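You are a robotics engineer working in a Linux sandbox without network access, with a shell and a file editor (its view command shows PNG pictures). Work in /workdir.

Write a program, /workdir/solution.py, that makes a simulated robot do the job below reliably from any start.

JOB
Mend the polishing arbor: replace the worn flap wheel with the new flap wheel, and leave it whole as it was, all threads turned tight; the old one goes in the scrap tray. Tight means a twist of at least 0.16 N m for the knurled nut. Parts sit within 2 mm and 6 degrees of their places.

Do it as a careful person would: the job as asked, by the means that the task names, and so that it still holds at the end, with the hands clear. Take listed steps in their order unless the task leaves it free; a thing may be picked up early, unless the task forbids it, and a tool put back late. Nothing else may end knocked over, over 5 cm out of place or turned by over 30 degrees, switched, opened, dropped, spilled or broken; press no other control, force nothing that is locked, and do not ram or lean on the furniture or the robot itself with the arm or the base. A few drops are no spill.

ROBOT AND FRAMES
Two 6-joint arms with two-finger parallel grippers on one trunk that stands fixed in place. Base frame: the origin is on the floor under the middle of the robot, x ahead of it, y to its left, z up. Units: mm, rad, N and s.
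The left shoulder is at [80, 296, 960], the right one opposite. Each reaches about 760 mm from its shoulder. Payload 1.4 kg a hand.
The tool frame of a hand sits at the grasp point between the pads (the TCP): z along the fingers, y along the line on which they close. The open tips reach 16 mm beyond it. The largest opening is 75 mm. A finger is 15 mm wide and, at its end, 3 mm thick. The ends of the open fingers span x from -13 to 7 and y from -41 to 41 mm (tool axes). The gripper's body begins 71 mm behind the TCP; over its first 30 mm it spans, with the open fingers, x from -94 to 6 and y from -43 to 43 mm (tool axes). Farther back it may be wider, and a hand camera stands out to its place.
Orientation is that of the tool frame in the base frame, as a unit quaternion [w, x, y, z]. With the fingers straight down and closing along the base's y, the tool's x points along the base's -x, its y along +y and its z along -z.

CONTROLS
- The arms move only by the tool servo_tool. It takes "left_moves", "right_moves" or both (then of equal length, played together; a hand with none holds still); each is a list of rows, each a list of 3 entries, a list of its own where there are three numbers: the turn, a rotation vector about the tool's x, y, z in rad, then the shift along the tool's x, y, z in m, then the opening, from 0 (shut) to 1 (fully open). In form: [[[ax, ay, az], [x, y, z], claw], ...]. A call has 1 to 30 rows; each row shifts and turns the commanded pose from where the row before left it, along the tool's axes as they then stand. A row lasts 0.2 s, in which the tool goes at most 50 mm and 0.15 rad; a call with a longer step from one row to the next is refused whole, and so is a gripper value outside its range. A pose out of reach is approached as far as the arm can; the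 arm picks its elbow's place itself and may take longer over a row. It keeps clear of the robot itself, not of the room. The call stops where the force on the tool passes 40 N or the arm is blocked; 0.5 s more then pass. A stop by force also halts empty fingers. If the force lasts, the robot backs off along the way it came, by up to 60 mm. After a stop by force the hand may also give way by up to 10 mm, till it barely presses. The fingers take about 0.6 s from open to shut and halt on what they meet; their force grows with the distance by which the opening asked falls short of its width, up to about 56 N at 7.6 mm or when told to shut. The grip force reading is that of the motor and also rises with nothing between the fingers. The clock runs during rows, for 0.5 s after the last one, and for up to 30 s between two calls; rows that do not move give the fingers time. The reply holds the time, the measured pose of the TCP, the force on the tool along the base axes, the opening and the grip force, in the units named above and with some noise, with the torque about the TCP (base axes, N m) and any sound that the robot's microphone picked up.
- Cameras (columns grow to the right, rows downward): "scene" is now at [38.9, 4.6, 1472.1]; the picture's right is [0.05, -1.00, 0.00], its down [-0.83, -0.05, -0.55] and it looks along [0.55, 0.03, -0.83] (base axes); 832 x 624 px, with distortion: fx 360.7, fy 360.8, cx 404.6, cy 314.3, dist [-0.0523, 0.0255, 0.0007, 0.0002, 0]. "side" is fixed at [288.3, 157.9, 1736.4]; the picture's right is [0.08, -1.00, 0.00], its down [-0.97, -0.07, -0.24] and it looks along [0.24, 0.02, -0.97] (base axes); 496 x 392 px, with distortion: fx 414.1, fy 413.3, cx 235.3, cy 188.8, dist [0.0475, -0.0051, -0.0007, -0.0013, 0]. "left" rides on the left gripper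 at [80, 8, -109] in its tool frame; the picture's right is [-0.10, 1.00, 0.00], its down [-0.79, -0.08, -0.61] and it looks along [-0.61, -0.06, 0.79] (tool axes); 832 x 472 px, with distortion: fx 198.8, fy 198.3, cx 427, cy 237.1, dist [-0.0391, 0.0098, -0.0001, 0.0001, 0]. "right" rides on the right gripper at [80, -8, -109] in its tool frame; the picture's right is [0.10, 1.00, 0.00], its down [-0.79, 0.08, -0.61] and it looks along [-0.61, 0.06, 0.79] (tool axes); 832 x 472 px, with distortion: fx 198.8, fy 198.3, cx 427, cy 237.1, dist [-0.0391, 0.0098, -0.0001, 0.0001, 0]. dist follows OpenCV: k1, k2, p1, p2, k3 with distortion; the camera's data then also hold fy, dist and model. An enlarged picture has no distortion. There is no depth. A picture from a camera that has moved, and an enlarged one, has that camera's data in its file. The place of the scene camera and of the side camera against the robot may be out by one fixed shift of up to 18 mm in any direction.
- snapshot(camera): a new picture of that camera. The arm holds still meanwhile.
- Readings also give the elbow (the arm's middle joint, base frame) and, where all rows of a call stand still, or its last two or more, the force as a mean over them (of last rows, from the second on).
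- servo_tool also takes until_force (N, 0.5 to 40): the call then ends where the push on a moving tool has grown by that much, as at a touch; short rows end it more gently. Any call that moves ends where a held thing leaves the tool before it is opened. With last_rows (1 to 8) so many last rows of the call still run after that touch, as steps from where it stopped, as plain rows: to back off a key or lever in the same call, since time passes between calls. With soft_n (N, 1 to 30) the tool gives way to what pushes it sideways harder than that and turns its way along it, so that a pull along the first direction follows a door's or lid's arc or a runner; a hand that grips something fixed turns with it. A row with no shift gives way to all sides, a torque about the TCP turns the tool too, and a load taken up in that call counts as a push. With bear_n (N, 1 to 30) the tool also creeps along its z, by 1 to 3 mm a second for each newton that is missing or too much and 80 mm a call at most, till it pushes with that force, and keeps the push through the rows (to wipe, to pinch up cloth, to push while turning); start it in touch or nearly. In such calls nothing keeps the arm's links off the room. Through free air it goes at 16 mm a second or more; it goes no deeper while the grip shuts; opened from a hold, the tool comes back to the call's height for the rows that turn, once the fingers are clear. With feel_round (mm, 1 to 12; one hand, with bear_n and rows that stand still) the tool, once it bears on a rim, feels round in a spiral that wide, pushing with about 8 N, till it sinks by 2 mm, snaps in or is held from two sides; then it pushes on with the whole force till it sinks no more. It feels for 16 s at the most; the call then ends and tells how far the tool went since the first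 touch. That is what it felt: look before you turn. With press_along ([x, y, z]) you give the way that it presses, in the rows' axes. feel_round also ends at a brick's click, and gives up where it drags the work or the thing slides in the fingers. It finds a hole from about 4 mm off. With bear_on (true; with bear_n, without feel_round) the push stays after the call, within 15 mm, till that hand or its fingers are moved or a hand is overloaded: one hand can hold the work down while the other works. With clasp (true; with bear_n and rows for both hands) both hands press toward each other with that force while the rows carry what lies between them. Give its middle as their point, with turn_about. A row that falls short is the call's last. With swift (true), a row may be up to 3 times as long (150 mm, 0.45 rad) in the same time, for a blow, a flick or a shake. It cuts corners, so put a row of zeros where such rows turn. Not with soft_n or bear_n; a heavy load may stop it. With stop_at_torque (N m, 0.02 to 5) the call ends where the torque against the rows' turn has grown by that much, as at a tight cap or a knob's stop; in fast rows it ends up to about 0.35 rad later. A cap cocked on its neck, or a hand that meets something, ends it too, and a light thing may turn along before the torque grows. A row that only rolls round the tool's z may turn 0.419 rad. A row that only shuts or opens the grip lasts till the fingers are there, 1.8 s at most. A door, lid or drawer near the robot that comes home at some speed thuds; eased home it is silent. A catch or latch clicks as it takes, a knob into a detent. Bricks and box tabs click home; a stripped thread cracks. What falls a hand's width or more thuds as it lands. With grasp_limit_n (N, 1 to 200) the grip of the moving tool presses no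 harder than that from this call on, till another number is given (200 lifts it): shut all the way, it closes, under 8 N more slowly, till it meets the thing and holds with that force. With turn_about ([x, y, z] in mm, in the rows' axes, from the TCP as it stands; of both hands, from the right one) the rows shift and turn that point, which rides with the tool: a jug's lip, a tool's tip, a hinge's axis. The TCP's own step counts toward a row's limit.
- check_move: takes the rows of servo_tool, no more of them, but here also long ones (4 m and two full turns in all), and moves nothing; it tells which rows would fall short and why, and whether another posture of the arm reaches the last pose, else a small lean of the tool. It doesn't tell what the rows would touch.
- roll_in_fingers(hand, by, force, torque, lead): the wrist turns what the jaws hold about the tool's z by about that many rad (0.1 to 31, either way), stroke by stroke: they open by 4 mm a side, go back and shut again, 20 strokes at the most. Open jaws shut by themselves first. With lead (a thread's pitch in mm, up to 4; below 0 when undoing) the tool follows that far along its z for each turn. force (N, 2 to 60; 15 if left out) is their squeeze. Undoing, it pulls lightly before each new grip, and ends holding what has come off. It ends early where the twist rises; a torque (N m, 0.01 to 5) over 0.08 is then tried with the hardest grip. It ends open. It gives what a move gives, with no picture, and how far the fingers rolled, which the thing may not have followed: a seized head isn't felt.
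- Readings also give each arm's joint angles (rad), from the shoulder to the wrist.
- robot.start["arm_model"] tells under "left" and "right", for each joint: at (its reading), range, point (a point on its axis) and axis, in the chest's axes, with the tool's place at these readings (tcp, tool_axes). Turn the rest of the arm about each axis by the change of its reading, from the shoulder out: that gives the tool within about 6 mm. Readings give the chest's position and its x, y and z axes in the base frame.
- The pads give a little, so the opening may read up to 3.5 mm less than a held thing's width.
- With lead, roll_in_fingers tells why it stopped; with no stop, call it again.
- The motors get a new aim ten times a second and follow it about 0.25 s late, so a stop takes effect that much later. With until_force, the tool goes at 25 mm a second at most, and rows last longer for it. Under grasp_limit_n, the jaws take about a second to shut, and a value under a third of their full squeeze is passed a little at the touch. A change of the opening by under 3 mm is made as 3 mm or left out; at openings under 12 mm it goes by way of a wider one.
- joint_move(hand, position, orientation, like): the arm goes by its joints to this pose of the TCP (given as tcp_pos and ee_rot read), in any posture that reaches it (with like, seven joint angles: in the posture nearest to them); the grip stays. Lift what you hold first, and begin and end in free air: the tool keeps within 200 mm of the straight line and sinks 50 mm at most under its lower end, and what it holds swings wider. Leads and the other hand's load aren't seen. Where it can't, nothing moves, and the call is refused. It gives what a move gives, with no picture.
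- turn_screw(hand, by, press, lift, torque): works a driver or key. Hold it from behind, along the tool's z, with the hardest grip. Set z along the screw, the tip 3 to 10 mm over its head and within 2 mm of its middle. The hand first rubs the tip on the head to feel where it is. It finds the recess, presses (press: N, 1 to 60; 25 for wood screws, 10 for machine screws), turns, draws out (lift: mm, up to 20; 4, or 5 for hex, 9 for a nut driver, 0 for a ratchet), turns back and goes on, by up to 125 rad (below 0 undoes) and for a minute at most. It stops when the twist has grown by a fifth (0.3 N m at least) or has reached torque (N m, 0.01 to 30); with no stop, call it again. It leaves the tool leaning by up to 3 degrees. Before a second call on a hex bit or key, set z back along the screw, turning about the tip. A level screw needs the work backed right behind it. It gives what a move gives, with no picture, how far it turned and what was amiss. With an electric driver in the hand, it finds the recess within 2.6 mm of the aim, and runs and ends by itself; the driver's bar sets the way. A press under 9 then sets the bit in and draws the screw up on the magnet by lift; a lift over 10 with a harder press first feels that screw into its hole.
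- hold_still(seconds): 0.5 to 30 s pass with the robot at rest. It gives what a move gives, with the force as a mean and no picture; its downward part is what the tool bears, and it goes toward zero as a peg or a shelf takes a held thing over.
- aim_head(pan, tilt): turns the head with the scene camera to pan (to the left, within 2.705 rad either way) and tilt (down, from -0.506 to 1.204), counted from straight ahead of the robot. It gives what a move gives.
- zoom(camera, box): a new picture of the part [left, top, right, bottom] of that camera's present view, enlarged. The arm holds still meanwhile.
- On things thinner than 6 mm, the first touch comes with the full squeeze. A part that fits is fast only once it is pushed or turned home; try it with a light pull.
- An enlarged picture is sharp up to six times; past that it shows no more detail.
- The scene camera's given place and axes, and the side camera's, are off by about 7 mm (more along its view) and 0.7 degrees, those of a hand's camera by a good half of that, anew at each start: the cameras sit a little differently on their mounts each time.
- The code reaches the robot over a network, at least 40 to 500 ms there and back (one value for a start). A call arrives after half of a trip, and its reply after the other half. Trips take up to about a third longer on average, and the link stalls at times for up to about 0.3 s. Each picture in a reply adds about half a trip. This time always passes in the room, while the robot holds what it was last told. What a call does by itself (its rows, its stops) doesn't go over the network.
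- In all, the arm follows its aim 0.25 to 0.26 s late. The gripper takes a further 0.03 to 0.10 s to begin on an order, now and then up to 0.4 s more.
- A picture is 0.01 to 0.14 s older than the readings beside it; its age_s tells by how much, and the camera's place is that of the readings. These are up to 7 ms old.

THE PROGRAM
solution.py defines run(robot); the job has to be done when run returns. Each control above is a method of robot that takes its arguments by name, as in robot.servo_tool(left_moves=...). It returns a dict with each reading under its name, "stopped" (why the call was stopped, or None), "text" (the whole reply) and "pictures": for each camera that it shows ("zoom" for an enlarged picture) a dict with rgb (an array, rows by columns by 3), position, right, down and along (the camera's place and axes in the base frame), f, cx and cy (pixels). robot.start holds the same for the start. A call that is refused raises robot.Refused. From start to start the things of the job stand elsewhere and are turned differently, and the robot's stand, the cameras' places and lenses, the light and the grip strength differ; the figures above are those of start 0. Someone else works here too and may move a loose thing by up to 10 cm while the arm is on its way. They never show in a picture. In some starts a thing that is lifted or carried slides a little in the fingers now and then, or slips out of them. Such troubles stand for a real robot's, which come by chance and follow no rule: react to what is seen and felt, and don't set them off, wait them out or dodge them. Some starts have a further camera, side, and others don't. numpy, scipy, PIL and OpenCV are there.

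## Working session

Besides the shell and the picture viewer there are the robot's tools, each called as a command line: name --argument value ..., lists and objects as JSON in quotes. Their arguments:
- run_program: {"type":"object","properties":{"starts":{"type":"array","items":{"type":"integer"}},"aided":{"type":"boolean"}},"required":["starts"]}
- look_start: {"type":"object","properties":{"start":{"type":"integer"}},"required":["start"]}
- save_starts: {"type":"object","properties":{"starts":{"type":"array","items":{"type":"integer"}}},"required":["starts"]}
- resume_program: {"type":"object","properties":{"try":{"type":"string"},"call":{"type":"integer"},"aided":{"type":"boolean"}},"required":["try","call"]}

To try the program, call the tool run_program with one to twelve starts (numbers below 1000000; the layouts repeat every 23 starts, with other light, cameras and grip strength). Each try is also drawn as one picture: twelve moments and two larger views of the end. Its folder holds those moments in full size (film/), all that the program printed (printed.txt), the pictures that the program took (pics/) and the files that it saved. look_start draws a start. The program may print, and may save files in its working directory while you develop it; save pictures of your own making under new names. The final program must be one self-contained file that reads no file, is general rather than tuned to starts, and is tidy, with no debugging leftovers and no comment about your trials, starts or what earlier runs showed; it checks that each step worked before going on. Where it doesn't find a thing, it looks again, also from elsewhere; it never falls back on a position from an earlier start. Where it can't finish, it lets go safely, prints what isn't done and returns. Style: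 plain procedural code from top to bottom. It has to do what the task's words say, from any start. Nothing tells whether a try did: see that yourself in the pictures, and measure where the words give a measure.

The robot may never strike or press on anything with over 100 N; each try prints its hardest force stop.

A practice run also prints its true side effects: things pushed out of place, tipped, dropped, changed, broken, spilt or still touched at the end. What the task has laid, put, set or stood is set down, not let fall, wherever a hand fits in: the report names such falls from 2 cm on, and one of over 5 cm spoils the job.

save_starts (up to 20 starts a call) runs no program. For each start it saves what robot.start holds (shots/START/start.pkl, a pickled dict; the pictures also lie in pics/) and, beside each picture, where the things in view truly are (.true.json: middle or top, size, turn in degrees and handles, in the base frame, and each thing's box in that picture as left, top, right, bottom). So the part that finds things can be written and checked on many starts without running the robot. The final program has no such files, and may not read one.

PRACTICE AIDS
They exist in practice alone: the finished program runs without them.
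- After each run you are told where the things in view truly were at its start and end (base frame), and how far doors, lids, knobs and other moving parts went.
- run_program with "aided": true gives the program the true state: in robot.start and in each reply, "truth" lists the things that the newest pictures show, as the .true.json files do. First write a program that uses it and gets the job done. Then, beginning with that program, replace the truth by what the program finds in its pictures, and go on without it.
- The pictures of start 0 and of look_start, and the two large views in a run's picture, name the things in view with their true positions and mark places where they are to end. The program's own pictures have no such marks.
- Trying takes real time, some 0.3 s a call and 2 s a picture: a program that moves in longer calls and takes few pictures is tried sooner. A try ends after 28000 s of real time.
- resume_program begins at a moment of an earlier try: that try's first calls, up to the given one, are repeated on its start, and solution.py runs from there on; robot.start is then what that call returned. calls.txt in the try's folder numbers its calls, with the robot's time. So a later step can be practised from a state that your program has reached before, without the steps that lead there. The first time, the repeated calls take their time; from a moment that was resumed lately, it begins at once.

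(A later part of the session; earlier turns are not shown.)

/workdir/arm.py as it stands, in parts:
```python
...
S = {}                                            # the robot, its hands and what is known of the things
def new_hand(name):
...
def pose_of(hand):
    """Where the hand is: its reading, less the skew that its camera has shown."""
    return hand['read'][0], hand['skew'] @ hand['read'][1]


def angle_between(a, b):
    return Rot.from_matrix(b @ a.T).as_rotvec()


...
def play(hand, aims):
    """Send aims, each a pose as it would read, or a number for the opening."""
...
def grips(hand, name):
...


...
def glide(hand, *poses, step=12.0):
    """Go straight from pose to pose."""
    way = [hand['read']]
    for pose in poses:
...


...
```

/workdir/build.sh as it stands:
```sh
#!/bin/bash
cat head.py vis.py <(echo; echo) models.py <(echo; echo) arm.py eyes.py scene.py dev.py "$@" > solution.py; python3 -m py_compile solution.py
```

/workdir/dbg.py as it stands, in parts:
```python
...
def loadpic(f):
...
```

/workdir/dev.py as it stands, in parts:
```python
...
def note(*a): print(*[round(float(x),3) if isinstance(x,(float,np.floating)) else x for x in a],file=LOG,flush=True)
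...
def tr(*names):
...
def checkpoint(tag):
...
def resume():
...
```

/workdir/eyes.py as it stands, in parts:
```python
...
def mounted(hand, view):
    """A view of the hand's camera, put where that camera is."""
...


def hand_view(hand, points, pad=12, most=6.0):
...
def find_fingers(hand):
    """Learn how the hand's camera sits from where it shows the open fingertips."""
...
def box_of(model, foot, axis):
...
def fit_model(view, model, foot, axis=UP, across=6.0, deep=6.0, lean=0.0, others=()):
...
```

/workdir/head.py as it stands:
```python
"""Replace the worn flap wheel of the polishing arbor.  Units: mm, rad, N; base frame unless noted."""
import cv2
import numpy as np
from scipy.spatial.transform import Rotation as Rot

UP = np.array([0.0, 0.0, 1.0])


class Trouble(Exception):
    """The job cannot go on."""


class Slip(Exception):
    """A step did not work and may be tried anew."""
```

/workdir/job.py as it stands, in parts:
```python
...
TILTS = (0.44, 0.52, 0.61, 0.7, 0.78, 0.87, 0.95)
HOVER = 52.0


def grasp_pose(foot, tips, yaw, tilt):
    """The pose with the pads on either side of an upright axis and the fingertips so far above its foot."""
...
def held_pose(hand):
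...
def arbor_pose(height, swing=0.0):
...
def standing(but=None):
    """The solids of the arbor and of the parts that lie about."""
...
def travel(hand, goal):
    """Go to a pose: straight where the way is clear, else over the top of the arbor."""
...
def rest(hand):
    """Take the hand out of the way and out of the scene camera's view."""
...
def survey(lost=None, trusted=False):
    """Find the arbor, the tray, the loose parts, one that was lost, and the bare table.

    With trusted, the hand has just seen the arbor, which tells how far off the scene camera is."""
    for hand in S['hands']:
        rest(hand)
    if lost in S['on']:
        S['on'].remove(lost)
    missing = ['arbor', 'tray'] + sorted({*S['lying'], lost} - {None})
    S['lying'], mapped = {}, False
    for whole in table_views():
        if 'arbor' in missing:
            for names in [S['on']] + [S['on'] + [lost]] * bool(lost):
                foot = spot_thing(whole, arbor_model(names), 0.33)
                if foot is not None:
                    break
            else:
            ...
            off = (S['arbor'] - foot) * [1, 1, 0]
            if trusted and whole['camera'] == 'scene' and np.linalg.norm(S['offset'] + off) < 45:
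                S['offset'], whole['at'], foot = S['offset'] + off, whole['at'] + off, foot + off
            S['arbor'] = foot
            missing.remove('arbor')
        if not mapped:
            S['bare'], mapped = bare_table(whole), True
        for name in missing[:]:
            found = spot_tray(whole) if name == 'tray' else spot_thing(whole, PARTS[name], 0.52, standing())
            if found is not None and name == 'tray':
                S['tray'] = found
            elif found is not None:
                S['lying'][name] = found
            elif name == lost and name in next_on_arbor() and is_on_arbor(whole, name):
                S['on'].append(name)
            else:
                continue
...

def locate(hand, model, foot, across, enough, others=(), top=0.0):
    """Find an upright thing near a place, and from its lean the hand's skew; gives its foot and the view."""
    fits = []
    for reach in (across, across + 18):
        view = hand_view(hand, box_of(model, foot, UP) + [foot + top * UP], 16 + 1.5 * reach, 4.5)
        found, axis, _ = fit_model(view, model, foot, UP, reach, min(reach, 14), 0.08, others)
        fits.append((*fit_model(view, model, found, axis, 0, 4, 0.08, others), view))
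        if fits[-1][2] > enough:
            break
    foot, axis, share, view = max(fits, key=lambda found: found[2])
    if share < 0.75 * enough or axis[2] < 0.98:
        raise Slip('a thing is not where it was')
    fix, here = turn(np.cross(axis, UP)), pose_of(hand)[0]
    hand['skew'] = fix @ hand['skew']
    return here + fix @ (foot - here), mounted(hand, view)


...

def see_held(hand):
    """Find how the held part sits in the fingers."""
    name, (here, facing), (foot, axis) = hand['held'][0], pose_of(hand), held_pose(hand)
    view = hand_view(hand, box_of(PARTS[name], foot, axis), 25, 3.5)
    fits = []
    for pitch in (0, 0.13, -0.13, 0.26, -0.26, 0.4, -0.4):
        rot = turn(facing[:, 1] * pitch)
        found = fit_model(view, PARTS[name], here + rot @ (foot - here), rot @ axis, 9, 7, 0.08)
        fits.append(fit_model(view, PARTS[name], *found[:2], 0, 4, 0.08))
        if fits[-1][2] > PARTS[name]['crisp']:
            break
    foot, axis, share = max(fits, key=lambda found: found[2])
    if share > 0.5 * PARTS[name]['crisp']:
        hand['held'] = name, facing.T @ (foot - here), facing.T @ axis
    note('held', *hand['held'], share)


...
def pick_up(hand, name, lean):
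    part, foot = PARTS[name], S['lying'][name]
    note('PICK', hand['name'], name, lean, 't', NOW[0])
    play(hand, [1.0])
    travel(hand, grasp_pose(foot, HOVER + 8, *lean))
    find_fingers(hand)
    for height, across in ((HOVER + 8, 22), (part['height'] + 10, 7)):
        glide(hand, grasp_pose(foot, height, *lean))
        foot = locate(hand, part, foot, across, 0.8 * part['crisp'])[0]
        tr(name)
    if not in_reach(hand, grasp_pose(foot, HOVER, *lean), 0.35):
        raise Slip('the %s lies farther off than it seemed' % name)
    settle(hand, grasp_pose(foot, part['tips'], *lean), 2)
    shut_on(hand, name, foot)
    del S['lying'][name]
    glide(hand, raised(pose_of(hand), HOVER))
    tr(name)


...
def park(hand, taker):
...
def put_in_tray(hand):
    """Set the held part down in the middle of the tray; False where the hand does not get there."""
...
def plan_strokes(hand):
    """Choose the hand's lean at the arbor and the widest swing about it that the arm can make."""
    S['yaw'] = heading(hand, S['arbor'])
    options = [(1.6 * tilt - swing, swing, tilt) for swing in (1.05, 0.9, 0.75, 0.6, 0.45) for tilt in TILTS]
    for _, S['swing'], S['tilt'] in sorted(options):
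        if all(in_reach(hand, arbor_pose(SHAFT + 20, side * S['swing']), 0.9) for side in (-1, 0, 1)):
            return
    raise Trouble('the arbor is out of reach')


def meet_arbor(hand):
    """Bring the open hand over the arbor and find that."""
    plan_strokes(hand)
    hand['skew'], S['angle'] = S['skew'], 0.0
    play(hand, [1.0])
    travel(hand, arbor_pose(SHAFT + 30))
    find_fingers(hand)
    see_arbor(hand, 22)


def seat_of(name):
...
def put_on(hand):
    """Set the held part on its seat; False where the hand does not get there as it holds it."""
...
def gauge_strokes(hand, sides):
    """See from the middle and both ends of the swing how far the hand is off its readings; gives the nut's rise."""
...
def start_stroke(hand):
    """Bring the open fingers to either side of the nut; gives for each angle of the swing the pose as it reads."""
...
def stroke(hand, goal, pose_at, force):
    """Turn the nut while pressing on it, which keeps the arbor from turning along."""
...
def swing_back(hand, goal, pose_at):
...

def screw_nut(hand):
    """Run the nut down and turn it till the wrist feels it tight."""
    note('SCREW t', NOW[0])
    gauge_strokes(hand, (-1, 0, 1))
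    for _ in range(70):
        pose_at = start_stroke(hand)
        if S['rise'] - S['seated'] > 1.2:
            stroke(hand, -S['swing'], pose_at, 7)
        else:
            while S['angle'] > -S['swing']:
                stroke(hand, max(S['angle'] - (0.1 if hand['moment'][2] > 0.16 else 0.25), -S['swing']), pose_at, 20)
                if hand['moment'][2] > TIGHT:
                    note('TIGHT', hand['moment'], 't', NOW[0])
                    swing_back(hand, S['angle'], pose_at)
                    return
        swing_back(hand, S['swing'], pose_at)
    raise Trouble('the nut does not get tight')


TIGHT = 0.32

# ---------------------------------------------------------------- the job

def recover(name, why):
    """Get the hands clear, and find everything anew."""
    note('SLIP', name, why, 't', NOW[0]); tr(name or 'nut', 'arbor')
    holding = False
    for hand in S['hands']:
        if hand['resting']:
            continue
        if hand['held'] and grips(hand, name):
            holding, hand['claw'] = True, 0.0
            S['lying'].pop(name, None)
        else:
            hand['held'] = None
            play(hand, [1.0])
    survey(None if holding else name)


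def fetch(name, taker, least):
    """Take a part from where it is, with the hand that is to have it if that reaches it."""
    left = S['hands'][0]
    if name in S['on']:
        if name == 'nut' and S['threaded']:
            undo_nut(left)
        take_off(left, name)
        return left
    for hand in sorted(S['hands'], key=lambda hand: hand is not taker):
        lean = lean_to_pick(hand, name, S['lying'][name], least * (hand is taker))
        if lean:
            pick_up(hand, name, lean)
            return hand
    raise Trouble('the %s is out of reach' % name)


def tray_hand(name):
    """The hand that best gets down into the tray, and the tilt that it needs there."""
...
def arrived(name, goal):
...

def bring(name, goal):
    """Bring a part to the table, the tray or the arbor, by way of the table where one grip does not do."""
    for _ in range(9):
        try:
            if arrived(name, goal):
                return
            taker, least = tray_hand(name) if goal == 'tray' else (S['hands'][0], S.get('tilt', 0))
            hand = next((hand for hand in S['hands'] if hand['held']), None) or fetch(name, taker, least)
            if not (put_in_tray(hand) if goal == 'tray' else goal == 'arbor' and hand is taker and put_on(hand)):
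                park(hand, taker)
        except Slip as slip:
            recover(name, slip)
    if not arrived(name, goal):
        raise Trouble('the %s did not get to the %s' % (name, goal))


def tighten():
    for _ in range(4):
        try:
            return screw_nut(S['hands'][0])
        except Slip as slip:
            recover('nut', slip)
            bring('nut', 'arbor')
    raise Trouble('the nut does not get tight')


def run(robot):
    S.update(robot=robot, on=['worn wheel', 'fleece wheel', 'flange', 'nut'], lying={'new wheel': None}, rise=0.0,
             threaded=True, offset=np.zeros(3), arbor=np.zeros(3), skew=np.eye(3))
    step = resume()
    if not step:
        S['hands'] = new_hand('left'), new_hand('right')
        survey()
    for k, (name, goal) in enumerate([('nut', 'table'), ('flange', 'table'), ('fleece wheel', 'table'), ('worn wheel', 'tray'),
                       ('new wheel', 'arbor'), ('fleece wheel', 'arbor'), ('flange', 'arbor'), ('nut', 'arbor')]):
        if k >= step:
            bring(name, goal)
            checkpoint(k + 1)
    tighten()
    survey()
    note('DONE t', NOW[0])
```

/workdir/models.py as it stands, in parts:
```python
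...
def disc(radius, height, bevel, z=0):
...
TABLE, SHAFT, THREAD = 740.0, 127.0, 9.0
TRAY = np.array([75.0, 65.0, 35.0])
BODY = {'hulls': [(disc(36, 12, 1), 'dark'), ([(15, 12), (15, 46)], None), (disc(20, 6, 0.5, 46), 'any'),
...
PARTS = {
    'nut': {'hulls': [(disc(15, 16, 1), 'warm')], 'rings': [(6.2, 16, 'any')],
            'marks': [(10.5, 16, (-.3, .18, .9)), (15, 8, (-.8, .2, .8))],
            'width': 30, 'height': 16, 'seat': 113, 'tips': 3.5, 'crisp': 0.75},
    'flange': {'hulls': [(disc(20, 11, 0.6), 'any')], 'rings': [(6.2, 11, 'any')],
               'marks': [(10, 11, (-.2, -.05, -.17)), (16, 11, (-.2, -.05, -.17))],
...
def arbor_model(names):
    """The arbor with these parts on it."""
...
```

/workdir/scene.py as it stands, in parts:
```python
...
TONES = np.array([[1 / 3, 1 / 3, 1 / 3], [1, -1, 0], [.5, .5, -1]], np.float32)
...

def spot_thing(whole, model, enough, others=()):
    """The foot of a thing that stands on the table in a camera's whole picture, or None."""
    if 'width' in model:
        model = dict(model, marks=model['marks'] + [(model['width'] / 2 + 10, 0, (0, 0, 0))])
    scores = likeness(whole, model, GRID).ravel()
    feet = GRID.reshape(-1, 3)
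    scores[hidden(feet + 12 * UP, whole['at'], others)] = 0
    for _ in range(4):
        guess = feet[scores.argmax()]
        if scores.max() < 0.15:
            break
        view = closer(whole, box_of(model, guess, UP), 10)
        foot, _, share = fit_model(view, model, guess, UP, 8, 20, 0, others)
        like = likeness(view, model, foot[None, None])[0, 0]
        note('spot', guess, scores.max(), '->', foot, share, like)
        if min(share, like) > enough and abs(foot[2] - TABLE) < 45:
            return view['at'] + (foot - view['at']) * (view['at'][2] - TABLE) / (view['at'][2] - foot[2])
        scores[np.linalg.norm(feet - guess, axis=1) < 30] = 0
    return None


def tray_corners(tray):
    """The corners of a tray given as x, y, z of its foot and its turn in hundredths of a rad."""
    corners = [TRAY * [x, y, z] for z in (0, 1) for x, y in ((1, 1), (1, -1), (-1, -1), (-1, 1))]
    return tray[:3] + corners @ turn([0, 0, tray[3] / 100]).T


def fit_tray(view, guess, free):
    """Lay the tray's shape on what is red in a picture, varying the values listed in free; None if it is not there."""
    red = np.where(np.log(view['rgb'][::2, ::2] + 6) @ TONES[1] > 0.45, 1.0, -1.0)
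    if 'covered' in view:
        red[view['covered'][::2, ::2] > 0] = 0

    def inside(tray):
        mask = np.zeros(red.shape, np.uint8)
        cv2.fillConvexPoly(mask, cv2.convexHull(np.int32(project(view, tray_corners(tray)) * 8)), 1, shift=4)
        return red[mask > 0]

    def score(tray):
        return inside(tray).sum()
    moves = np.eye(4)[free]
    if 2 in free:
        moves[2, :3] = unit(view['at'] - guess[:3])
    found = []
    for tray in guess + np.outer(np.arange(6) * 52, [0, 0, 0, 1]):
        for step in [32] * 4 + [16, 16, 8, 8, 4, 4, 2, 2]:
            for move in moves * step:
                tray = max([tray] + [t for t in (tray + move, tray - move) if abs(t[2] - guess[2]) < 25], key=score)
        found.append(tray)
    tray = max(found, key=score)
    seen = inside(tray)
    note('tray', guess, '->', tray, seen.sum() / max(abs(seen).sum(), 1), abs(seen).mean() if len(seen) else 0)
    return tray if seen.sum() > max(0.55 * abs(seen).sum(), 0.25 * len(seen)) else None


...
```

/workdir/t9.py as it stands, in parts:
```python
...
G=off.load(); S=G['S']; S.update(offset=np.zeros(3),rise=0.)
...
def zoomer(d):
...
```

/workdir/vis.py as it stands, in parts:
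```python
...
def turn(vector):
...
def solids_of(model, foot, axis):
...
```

View /workdir/v/a.png

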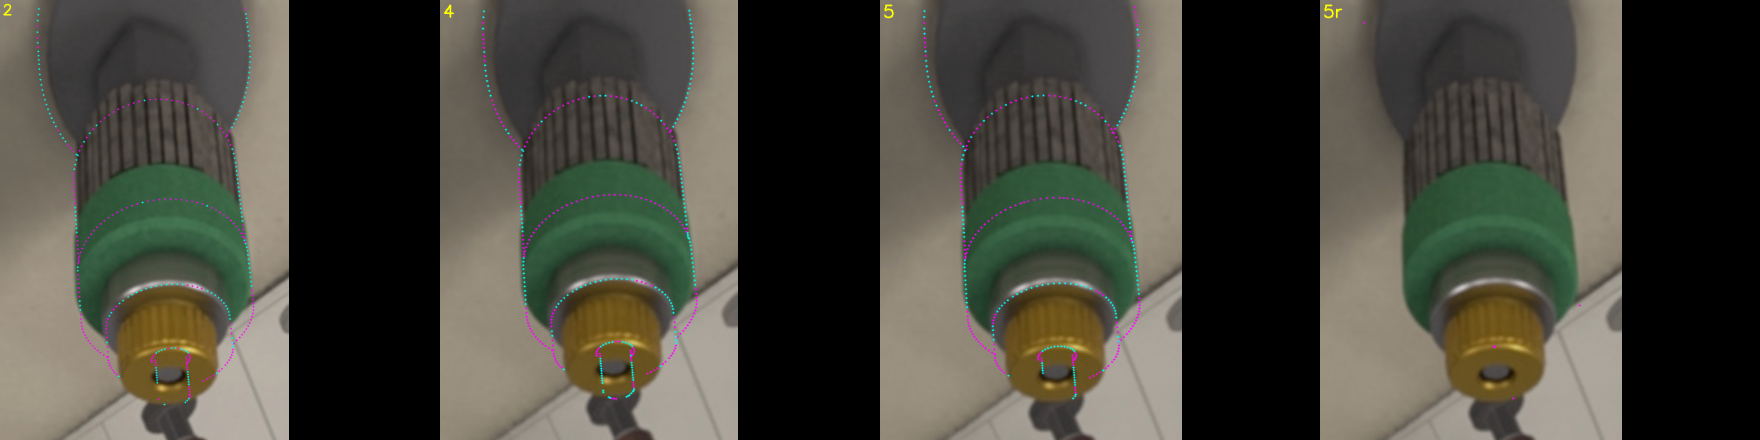

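```bash
cd /workdir; python3 - <<'E'
s=open('scene.py').read()
s=s.replace('''def spot_thing(whole, model, enough, others=()):
    """The foot of a thing that stands on the table in a camera's whole picture, or None."""
    if 'width' in model:
        model = dict(model, marks=model['marks'] + [(model['width'] / 2 + 10, 0, (0, 0, 0))])
''','''def spot_thing(whole, model, enough, others=()):
    """The foot of a thing that stands on the table in a camera's whole picture, or None."""
''')
s=s.replace('''def tray_corners''','''def spot_part(whole, name, others):
    """The foot of a part that lies on the table or in the tray, or None."""
    part = PARTS[name]
    for ground in ((0, 0, 0), RED):
        foot = spot_thing(whole, dict(part, marks=part['marks'] + [(part['width'] / 2 + 10, 0, ground)]), 0.5, others)
        if foot is not None:
            return foot
    return None


def tray_corners''')
s=s.replace('''    red = np.where(np.log(view['rgb'][::2, ::2] + 6) @ TONES[1] > 0.45, 1.0, -1.0)
''','''    red = np.uint8(np.log(view['rgb'][::2, ::2] + 6) @ TONES[1] > 0.45)
    red = 2.0 * binary_fill_holes(red) - 1
''').replace("max(0.55 * abs(seen).sum()","max(0.5 * abs(seen).sum()")
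s=s.replace("red = np.uint8(np.log(view['rgb'][::2, ::2] + 6) @ TONES[1] > 0.45)\n    red = 2.0 * binary_fill_holes(red) - 1","red = 2.0 * binary_fill_holes(np.log(view['rgb'][::2, ::2] + 6) @ TONES[1] > 0.45) - 1")
open('scene.py','w').write(s)
s=open('head.py').read()
s=s.replace("from scipy.spatial","from scipy.ndimage import binary_fill_holes\nfrom scipy.spatial")
open('head.py','w').write(s)
s=open('models.py').read()
s=s.replace("TRAY = np.array([75.0, 65.0, 35.0])","TRAY, RED = np.array([75.0, 65.0, 35.0]), (-.8, .82, .42)")
open('models.py','w').write(s)

s=open('job.py').read()
s=s.replace("spot_thing(whole, PARTS[name], 0.52, standing())","spot_part(whole, name, standing())")
s=s.replace("missing = ['arbor', 'tray'] + sorted({*S['lying'], lost} - {None})","missing = ['arbor', 'tray'] + sorted({*S['lying'], lost} - {None})")
a=s.index('def locate'); b=s.index('def see_held')
s=s[:a]+'''def locate(hand, model, foot, across, enough, others=()):
    """Find an upright thing near a place, and from its lean the hand's skew; gives its foot and the view."""
    here, facing = pose_of(hand)
    middle = foot + model['hulls'][-1][0][-1][1] / 2 * UP
    fits = []
    for reach in (across, across + 18):
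        view = hand_view(hand, box_of(model, foot, UP), 20 + 1.5 * reach, 4.5)
        for lean in ([0, 0, 0], [0, 0.06, 0], [0, -0.06, 0], [0, 0, 0.07], [0, 0, -0.07]):
            rot = turn(facing @ lean)
            found = fit_model(view, model, middle + rot @ (foot - middle), rot @ UP, reach, min(reach, 16), 0.08, others)
            fits.append((*fit_model(view, model, *found[:2], 0, 4, 0.08, others), view))
            if fits[-1][2] > enough:
                break
        if fits[-1][2] > enough:
            break
    foot, axis, share, view = max(fits, key=lambda found: found[2])
    if share < 0.83 * enough or axis[2] < 0.98:
        raise Slip('a thing is not where it was')
    fix = turn(np.cross(axis, UP))
    hand['skew'] = fix @ hand['skew']
    return here + fix @ (foot - here), mounted(hand, view)


def see_arbor(hand, across=6.0):
    """Find the arbor anew, and the nut's rise on it."""
    others = solids_of(PARTS[hand['held'][0]], *held_pose(hand)) if hand['held'] else []
    model = arbor_model([name for name in S['on'] if name != 'nut'])
    if 'nut' in S['on']:
        model['hulls'].append((disc(15.5, 17, 1, PARTS['nut']['seat'] + S['rise'] - 1), None))
    S['arbor'], view = locate(hand, model, S['arbor'], across, 0.64, others)
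    S['skew'] = hand['skew']
    note('arbor', S['arbor'], 'skew', np.degrees(angle_between(np.eye(3), hand['skew'])))
    if 'nut' in S['on']:
        seat = S['arbor'] + PARTS['nut']['seat'] * UP
        mirrored = [(seat, UP, 17, S['rise'] + 3)]
        nut, _, share = fit_model(view, PARTS['nut'], seat + S['rise'] * UP, UP, 3 + across / 4, 1.5, 0, mirrored)
        rise = np.linalg.lstsq(np.c_[UP, nut + 16 * UP - view['at']], nut - seat, rcond=None)[0][0]
        note('nut rise', rise, 'off', nut - seat - rise * UP, share)
        if share > 0.55 and -1 < rise < THREAD + 3:
            S['rise'] = rise


'''+s[b:]
s=s.replace('''    travel(hand, arbor_pose(SHAFT + 30))
    find_fingers(hand)
''','''    travel(hand, grasp_pose(S['arbor'] - turn(S['yaw'] * UP) @ [30, 0, 0], SHAFT + 35, S['yaw'], S['tilt']))
    find_fingers(hand)
''')
s=s.replace('''    meet_arbor(hand)
    glide(hand, arbor_pose(seat_of(name) + PARTS[name]['height'] + 5))
''','''    meet_arbor(hand)
    glide(hand, arbor_pose(SHAFT + 20), arbor_pose(seat_of(name) + PARTS[name]['height'] + 5))
''')
s=s.replace("(1.6 * tilt - swing, swing, tilt)","(2.2 * tilt - swing, swing, tilt)")
s=s.replace('''    for height, across in ((HOVER + 8, 22), (part['height'] + 10, 7)):
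        glide(hand, grasp_pose(foot, height, *lean))
        foot = locate(hand, part, foot, across, 0.8 * part['crisp'])[0]
        tr(name)
''','''    foot = locate(hand, part, foot, 22, 0.8 * part['crisp'])[0]
    for _ in range(3):
        glide(hand, grasp_pose(foot, part['height'] + 10, *lean))
        before, foot = foot, locate(hand, part, foot, 7, 0.8 * part['crisp'])[0]
        tr(name)
        if np.linalg.norm(foot - before) < 4:
            break
''')
a=s.index('def screw_nut'); b=s.index('def fetch')
s=s[:a]+'''def screw_nut(hand):
    """Run the nut down, and turn it on in short steps till the wrist twice feels it tight."""
    note('SCREW t', NOW[0])
    gauge_strokes(hand, (-1, 0, 1))
    twists, dragged = [0.0], 0.0
    for _ in range(70):
        pose_at = start_stroke(hand)
        if S['rise'] - S['seated'] > 1.3:
            stroke(hand, -S['swing'], pose_at, 7)
            S['friction'].append(hand['moment'][2])
        while S['angle'] > -S['swing']:
            step = np.interp(twists[-1], [0.06, 0.12, TIGHT], [0.25, 0.12, 0.05])
            stroke(hand, max(S['angle'] - step, -S['swing']), pose_at, 20 if dragged < 0.7 else 27)
            twists.append(hand['moment'][2] - np.median(S['friction']))
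            dragged += step * (twists[-1] > 0.14)
            note('twist', twists[-1], dragged)
            if min(twists[-2:]) > TIGHT or dragged > 1.4:
                swing_back(hand, S['angle'], pose_at)
                if np.median(twists[-3:]) < 0.75 * TIGHT or S['rise'] - S['seated'] > 1.3:
                    raise Trouble('the nut does not get tight')
                note('TIGHT t', NOW[0])
                return
        swing_back(hand, S['swing'], pose_at)
    raise Trouble('the nut does not run down its thread')


# ---------------------------------------------------------------- the job

def recover(name):
    """Get the hands clear, and find everything anew."""
    for hand in S['hands']:
        if hand['held'] and grips(hand, name):
            hand['claw'] = 0.0
            S['lying'].pop(name, None)
        elif not hand['resting']:
            hand['held'] = None
            play(hand, [1.0])
    survey(None if any(hand['held'] for hand in S['hands']) else name)


'''+s[b:]
a=s.index('def bring')
s=s[:a]+'''def bring(name, goal):
    """Bring a part to the table, the tray or the arbor, by way of the table where one grip does not do."""
    amiss = False
    for _ in range(12):
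        try:
            if amiss:
                recover(name)
                amiss = False
            if arrived(name, goal):
                if name == 'nut' and goal == 'arbor':
                    screw_nut(S['hands'][0])
                return
            taker, least = tray_hand(name) if goal == 'tray' else (S['hands'][0], S.get('tilt', 0))
            hand = next((hand for hand in S['hands'] if hand['held']), None) or fetch(name, taker, least)
            if not (put_in_tray(hand) if goal == 'tray' else goal == 'arbor' and hand is taker and put_on(hand)):
                park(hand, taker)
        except Slip as slip:
            note('SLIP', name, slip, 't', NOW[0]); tr(name, 'arbor')
            amiss = True
    raise Trouble('the %s does not get to the %s' % (name, goal))


def stand_down():
    """Set down what is held, if that can be done, open the hands and take them clear."""
    for hand in S['hands']:
        for step in (lambda: hand['held'] and park(hand, hand), lambda: hand['held'] or play(hand, [1.0]), lambda: rest(hand)):
            try:
                step()
            except (Slip, Trouble, S['robot'].Refused):
                pass


def run(robot):
    S.update(robot=robot, on=['worn wheel', 'fleece wheel', 'flange', 'nut'], lying={'new wheel': None}, rise=0.0,
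             threaded=True, friction=[0.06], offset=np.zeros(3), arbor=np.zeros(3), skew=np.eye(3))
    steps = [('nut', 'table'), ('flange', 'table'), ('fleece wheel', 'table'), ('worn wheel', 'tray'),
             ('new wheel', 'arbor'), ('fleece wheel', 'arbor'), ('flange', 'arbor'), ('nut', 'arbor')]
    done = resume(); steps = steps[done:]
    if not done:
        S['hands'] = new_hand('left'), new_hand('right')
    try:
        if not done:
            survey()
        while steps:
            bring(*steps[0])
            del steps[0]
            checkpoint(8 - len(steps))
        steps = [('worn wheel', 'tray')]
        survey()
        bring(*steps[0])
        for hand in S['hands']:
            rest(hand)
        note('DONE t', NOW[0])
    except (Slip, Trouble, robot.Refused) as trouble:
        note('TROUBLE', trouble, 't', NOW[0])
        stand_down()
        print('Stopped: %s. Not done: %s.' % (trouble, ', '.join('%s to the %s' % step for step in steps)))
'''
s=s.replace("HOVER = 52.0\n","HOVER = 52.0\n")
open('job.py','w').write(s)
s=open('models.py').read()
s=s.replace("TRAY, RED =","TIGHT = 0.27        # N m beyond the wrist's friction\nTRAY, RED =")
open('models.py','w').write(s)
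E
./build.sh job.py
cat > t12.py <<'E'
exec(open('t9.py').read().split('for s in range(92')[0])
for run in ('018_start9','018_start0','018_start5'):
    d='runs/%s/'%run; G['enlarge']=zoomer(d)
    W=G['toned'](dict(G['make_view'](loadpic(sorted(glob.glob(d+'pics/*scene.png'))[-3])),camera='scene'))
    print(run,G['spot_tray'](W),G['spot_part'](W,'worn wheel',[]))
E
python3 t12.py | sed 's/  */ /g'
```

```text
 tray [ 600. -172. 740. 0.] -> [ 586. -156. 740. 154.] 0.88 1.0
 spot [340. 296. 740.] 0.36 -> [325.12 291.62 753.74] 0.08 0.29
 spot [340. 328. 740.] 0.36 -> [340.99 334.7 718.99] 0.09 0.29
 spot [236. 112. 740.] 0.35 -> [230.08 110.27 760.35] 0.01 0.33
 spot [236. 148. 740.] 0.35 -> [233.05 154.21 726.18] 0.01 0.33
 spot [ 588. -152. 740.] 0.42 -> [ 591.4 -156.33 742.27] 0.06 0.05
 spot [304. 316. 740.] 0.23 -> [299.42 315.39 737.75] 0.04 0.22
 spot [340. 296. 740.] 0.23 -> [325.12 291.62 753.74] 0.08 0.21
 spot [272. 328. 740.] 0.23 -> [261.99 338.25 764.69] 0.29 0.15
018_start9 [ 586. -156. 740. 154.] None
 tray [ 552. -132. 740. 0.] -> [ 540. -116. 740. 158.] 0.85 1.0
 spot [288. 336. 740.] 0.37 -> [289.22 343.41 719.86] 0.07 0.34
 spot [288. 304. 740.] 0.36 -> [276.4 295.97 753.95] 0.08 0.32
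 spot [ 312. -308. 740.] 0.35 -> [ 305.39 -311.4 735.38] 0.05 0.24
 spot [240. 348. 740.] 0.35 -> [238.85 356.81 718.29] 0.03 0.34
 spot [ 552. -116. 740.] 0.44 -> [ 571.51 -125.6 729.18] 0.06 0.05
 spot [ 544. -212. 740.] 0.23 -> [ 531.95 -209. 765.42] 0.15 0.25
 spot [244. 352. 740.] 0.22 -> [229.99 352.15 755.07] 0.04 0.18
 spot [272. 340. 740.] 0.22 -> [279.2 334.2 745.83] 0.08 0.22
018_start0 [ 540. -116. 740. 158.] None
 tray [ 396. -292. 740. 0.] -> [ 390. -274. 740. 158.] 0.81 1.0
 spot [ 672. -344. 740.] 0.38 -> [ 691.08 -354.12 729.61] 0.04 0.44
 spot [ 636. -332. 740.] 0.36 -> [ 632.55 -328.17 760.64] 0.04 0.42
 spot [ 700. -356. 740.] 0.35 -> [ 712.11 -363.04 726.26] 0.05 0.42
 spot [ 608. -320. 740.] 0.34 -> [ 603.9 -316.88 760.06] 0.04 0.42
 spot [ 392. -276. 740.] 0.47 -> [ 407.86 -288.34 727.46] 0.05 0.05
 spot [ 412. -364. 740.] 0.21 -> [ 412.06 -367.04 742.62] 0.11 0.22
 spot [ 356. -360. 740.] 0.2 -> [ 353.26 -355.09 764.83] 0.1 0.2
 spot [ 676. -348. 740.] 0.18 -> [ 670.65 -343.25 758.28] 0.04 0.22
018_start5 [ 390. -274. 740. 158.] None
```

```bash
cd /workdir && ls && wc -l head.py vis.py models.py arm.py eyes.py scene.py dev.py job.py && cat head.py scene.py dev.py
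```

```text
__pycache__
arm.py
arm_old.py
build.sh
dbg.py
dev.py
exp.py
exp2.py
exp3.py
exp4.py
exp5.py
eyes.py
head.py
job.py
job_old.py
kin.py
lay.py
lg.sh
lib0.py
log.txt
models.py
mont.py
off.py
pics
resid.py
runs
scene.py
shots
solution.py
start0
summ.py
t1.py
t10.py
t11.py
t12.py
t2.py
t3.py
t4.py
t5.py
t6.py
t7.py
t8.py
t9.py
v
vf.py
vis.py
   17 head.py
  194 vis.py
   39 models.py
  204 arm.py
   69 eyes.py
  122 scene.py
   26 dev.py
  663 job.py
 1334 total
"""Replace the worn flap wheel of the polishing arbor.  Units: mm, rad, N; base frame unless noted."""
import cv2
import numpy as np
from scipy.ndimage import binary_fill_holes
from scipy.spatial.transform import Rotation as Rot

UP = np.array([0.0, 0.0, 1.0])


class Trouble(Exception):
    """The job cannot go on."""


class Slip(Exception):
    """A step did not work and may be tried anew."""


# ---------------------------------------------------------------- searching the table

TONES = np.array([[1 / 3, 1 / 3, 1 / 3], [1, -1, 0], [.5, .5, -1]], np.float32)
CELL = 4.0
GRID = np.stack(np.broadcast_arrays(*np.mgrid[200:790:CELL, -560:660:CELL], TABLE), -1)


def tones_at(view, points):
    """The tones at rows of points against the table's."""
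    pixels = project(view, points).astype(np.float32)
    return np.log(cv2.remap(view['rgb'], pixels[..., 0], pixels[..., 1], cv2.INTER_LINEAR) + 6) @ TONES.T - view['table']


def toned(view):
    """The view with the table's tone in it."""
    middle = GRID[30:110, 70:250]
    seen = usable(view, project(view, middle.reshape(-1, 3)))
    return dict(view, table=np.median(tones_at(dict(view, table=0), middle).reshape(-1, 3)[seen], 0))


def closer(whole, points, pad):
    return dict(enlarge(whole['camera'], whole, points, pad), at=whole['at'], axes=whole['axes'], table=whole['table'])


def likeness(view, model, feet):
    """How much, 0 to 1, the picture looks like the model standing at each of rows of feet."""
    near = unit((view['at'] - feet) * [1, 1, 0])
    side = np.cross(UP, near)
    eye = np.array([np.hypot(*(view['at'] - feet.mean((0, 1)))[:2]), 0, view['at'][2] - TABLE])
    angles = np.arange(10) * np.pi / 5
    scores = []
    for r, z, tone in model['marks']:
        ring = np.c_[r * np.cos(angles), r * np.sin(angles), np.full(10, z)]
        ring = ring[~hidden(ring, eye, solids_of(model, np.zeros(3), UP))]
        spread = np.r_[0.35, [0.06 + 0.2 * np.hypot(*tone[1:])] * 2]
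        misses = [(tones_at(view, feet + x * near + y * side + z * UP) - tone) / spread for x, y, z in ring]
        if len(misses) > 2:
            scores.append(np.exp(-0.5 * np.square(misses).sum(-1)).mean(0))
    return np.exp(np.log(np.add(scores, 0.05)).mean(0)) - 0.05


def spot_thing(whole, model, enough, others=()):
    """The foot of a thing that stands on the table in a camera's whole picture, or None."""
    scores = likeness(whole, model, GRID).ravel()
    feet = GRID.reshape(-1, 3)
    scores[hidden(feet + 12 * UP, whole['at'], others)] = 0
    for _ in range(4):
        guess = feet[scores.argmax()]
        if scores.max() < 0.15:
            break
        view = closer(whole, box_of(model, guess, UP), 10)
        foot, _, share = fit_model(view, model, guess, UP, 8, 20, 0, others)
        like = likeness(view, model, foot[None, None])[0, 0]
        note('spot', guess, scores.max(), '->', foot, share, like)
        if min(share, like) > enough and abs(foot[2] - TABLE) < 45:
            return view['at'] + (foot - view['at']) * (view['at'][2] - TABLE) / (view['at'][2] - foot[2])
        scores[np.linalg.norm(feet - guess, axis=1) < 30] = 0
    return None


def spot_part(whole, name, others):
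    """The foot of a part that lies on the table or in the tray, or None."""
    part = PARTS[name]
    for ground in ((0, 0, 0), RED):
        foot = spot_thing(whole, dict(part, marks=part['marks'] + [(part['width'] / 2 + 10, 0, ground)]), 0.5, others)
        if foot is not None:
            return foot
    return None


def tray_corners(tray):
    """The corners of a tray given as x, y, z of its foot and its turn in hundredths of a rad."""
    corners = [TRAY * [x, y, z] for z in (0, 1) for x, y in ((1, 1), (1, -1), (-1, -1), (-1, 1))]
    return tray[:3] + corners @ turn([0, 0, tray[3] / 100]).T


def fit_tray(view, guess, free):
    """Lay the tray's shape on what is red in a picture, varying the values listed in free; None if it is not there."""
    red = 2.0 * binary_fill_holes(np.log(view['rgb'][::2, ::2] + 6) @ TONES[1] > 0.45) - 1
    if 'covered' in view:
        red[view['covered'][::2, ::2] > 0] = 0

    def inside(tray):
        mask = np.zeros(red.shape, np.uint8)
        cv2.fillConvexPoly(mask, cv2.convexHull(np.int32(project(view, tray_corners(tray)) * 8)), 1, shift=4)
        return red[mask > 0]

    def score(tray):
        return inside(tray).sum()
    moves = np.eye(4)[free]
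    if 2 in free:
        moves[2, :3] = unit(view['at'] - guess[:3])
    found = []
    for tray in guess + np.outer(np.arange(6) * 52, [0, 0, 0, 1]):
        for step in [32] * 4 + [16, 16, 8, 8, 4, 4, 2, 2]:
            for move in moves * step:
                tray = max([tray] + [t for t in (tray + move, tray - move) if abs(t[2] - guess[2]) < 25], key=score)
        found.append(tray)
    tray = max(found, key=score)
    seen = inside(tray)
    note('tray', guess, '->', tray, seen.sum() / max(abs(seen).sum(), 1), abs(seen).mean() if len(seen) else 0)
    return tray if seen.sum() > max(0.5 * abs(seen).sum(), 0.25 * len(seen)) else None


def spot_tray(whole):
    red = cv2.blur(np.float32(tones_at(whole, GRID)[..., 1] > 0.45), (30, 30))
    guess = np.r_[GRID.reshape(-1, 3)[red.argmax()], 0]
    return fit_tray(closer(whole, tray_corners(guess), 30), guess, [0, 1, 3])


def bare_table(whole):
    """For each cell of the grid, how far around it the table is bare."""
    tones = tones_at(whole, GRID)
    rough = cv2.morphologyEx(np.float32(tones), cv2.MORPH_GRADIENT, np.ones((3, 3), np.uint8))
    plain = (rough < [0.07, 0.05, 0.05]).all(-1) & (abs(tones) < [0.4, 0.07, 0.08]).all(-1)
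    plain = cv2.morphologyEx(np.uint8(plain), cv2.MORPH_OPEN, np.ones((5, 5), np.uint8))
    labels = cv2.connectedComponents(plain, connectivity=4)[1]
    beside = labels[(np.linalg.norm(GRID - S['arbor'], axis=-1) < 110) & (plain > 0)]
    table = labels == np.bincount(beside, minlength=2)[1:].argmax() + 1
    return cv2.distanceTransform(np.pad(np.uint8(table), 1), cv2.DIST_L2, 5)[1:-1, 1:-1] * CELL


import pickle
np.set_printoptions(precision=2,suppress=True,linewidth=200)
LOG=open('log.txt','w'); KEPT=[]; NOW=[0]; TRUTH={}
LONG={'nut':'knurled nut','arbor':'polishing arbor','flange':'arbor flange','worn wheel':'worn flap wheel','new wheel':'new flap wheel','tray':'scrap tray'}
def note(*a): print(*[round(float(x),3) if isinstance(x,(float,np.floating)) else x for x in a],file=LOG,flush=True)
def trace(hand,reply):
    TRUTH.update({t['name']:t for t in reply.get('truth',[]) if 'centre' in t})
    NOW[0]=reply['t']
    extra={k:v for k,v in reply.items() if k not in S['robot'].start and 'joints allow' not in k and 'mean' not in k}
    note('   .',reply['t'],hand['name'][0],hand['read'][0],'lag',np.round(hand['read'][0]-hand['aim'][0],1),np.degrees(angle_between(hand['aim'][1],hand['read'][1])).round(1),'w',hand['width'],'F',hand['force'],'M',hand['moment'],reply['stopped'] or '',extra or '')
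def keep(view,model,args,found):
    v=dict(view); v['rgb']=cv2.imencode('.jpg',view['rgb'].round().astype(np.uint8),[cv2.IMWRITE_JPEG_QUALITY,96,cv2.IMWRITE_JPEG_SAMPLING_FACTOR,cv2.IMWRITE_JPEG_SAMPLING_FACTOR_444])[1]
    if 'covered' in v: v['covered']=cv2.imencode('.png',v['covered'])[1]
    pickle.dump((v,model,args,found),open('fits.pkl','ab'))
    note('   fit#%d'%len(KEPT),np.array(args[0],float),'->',found[0],np.degrees(found[1][:2]),found[2]); KEPT.append(1)
def tr(*names):
    ts=[(n,TRUTH.get(LONG.get(n,n))) for n in names]
    if TRUTH: note('   truth',*['%s %s y%d t%d;'%(n,[int(v) for v in t['centre']],t['yaw'],t['tilt']) for n,t in ts if t])
def checkpoint(tag):
    pickle.dump({k:v for k,v in S.items() if k!='robot'},open('state_%s.pkl'%tag,'wb')); note('CHECKPOINT',tag,'t',NOW[0])
RESUME=None
def resume():
    if not RESUME: return 0
    S.update(pickle.load(open('/workdir/runs/%s/state_%d.pkl'%RESUME,'rb'))); return RESUME[1]
```

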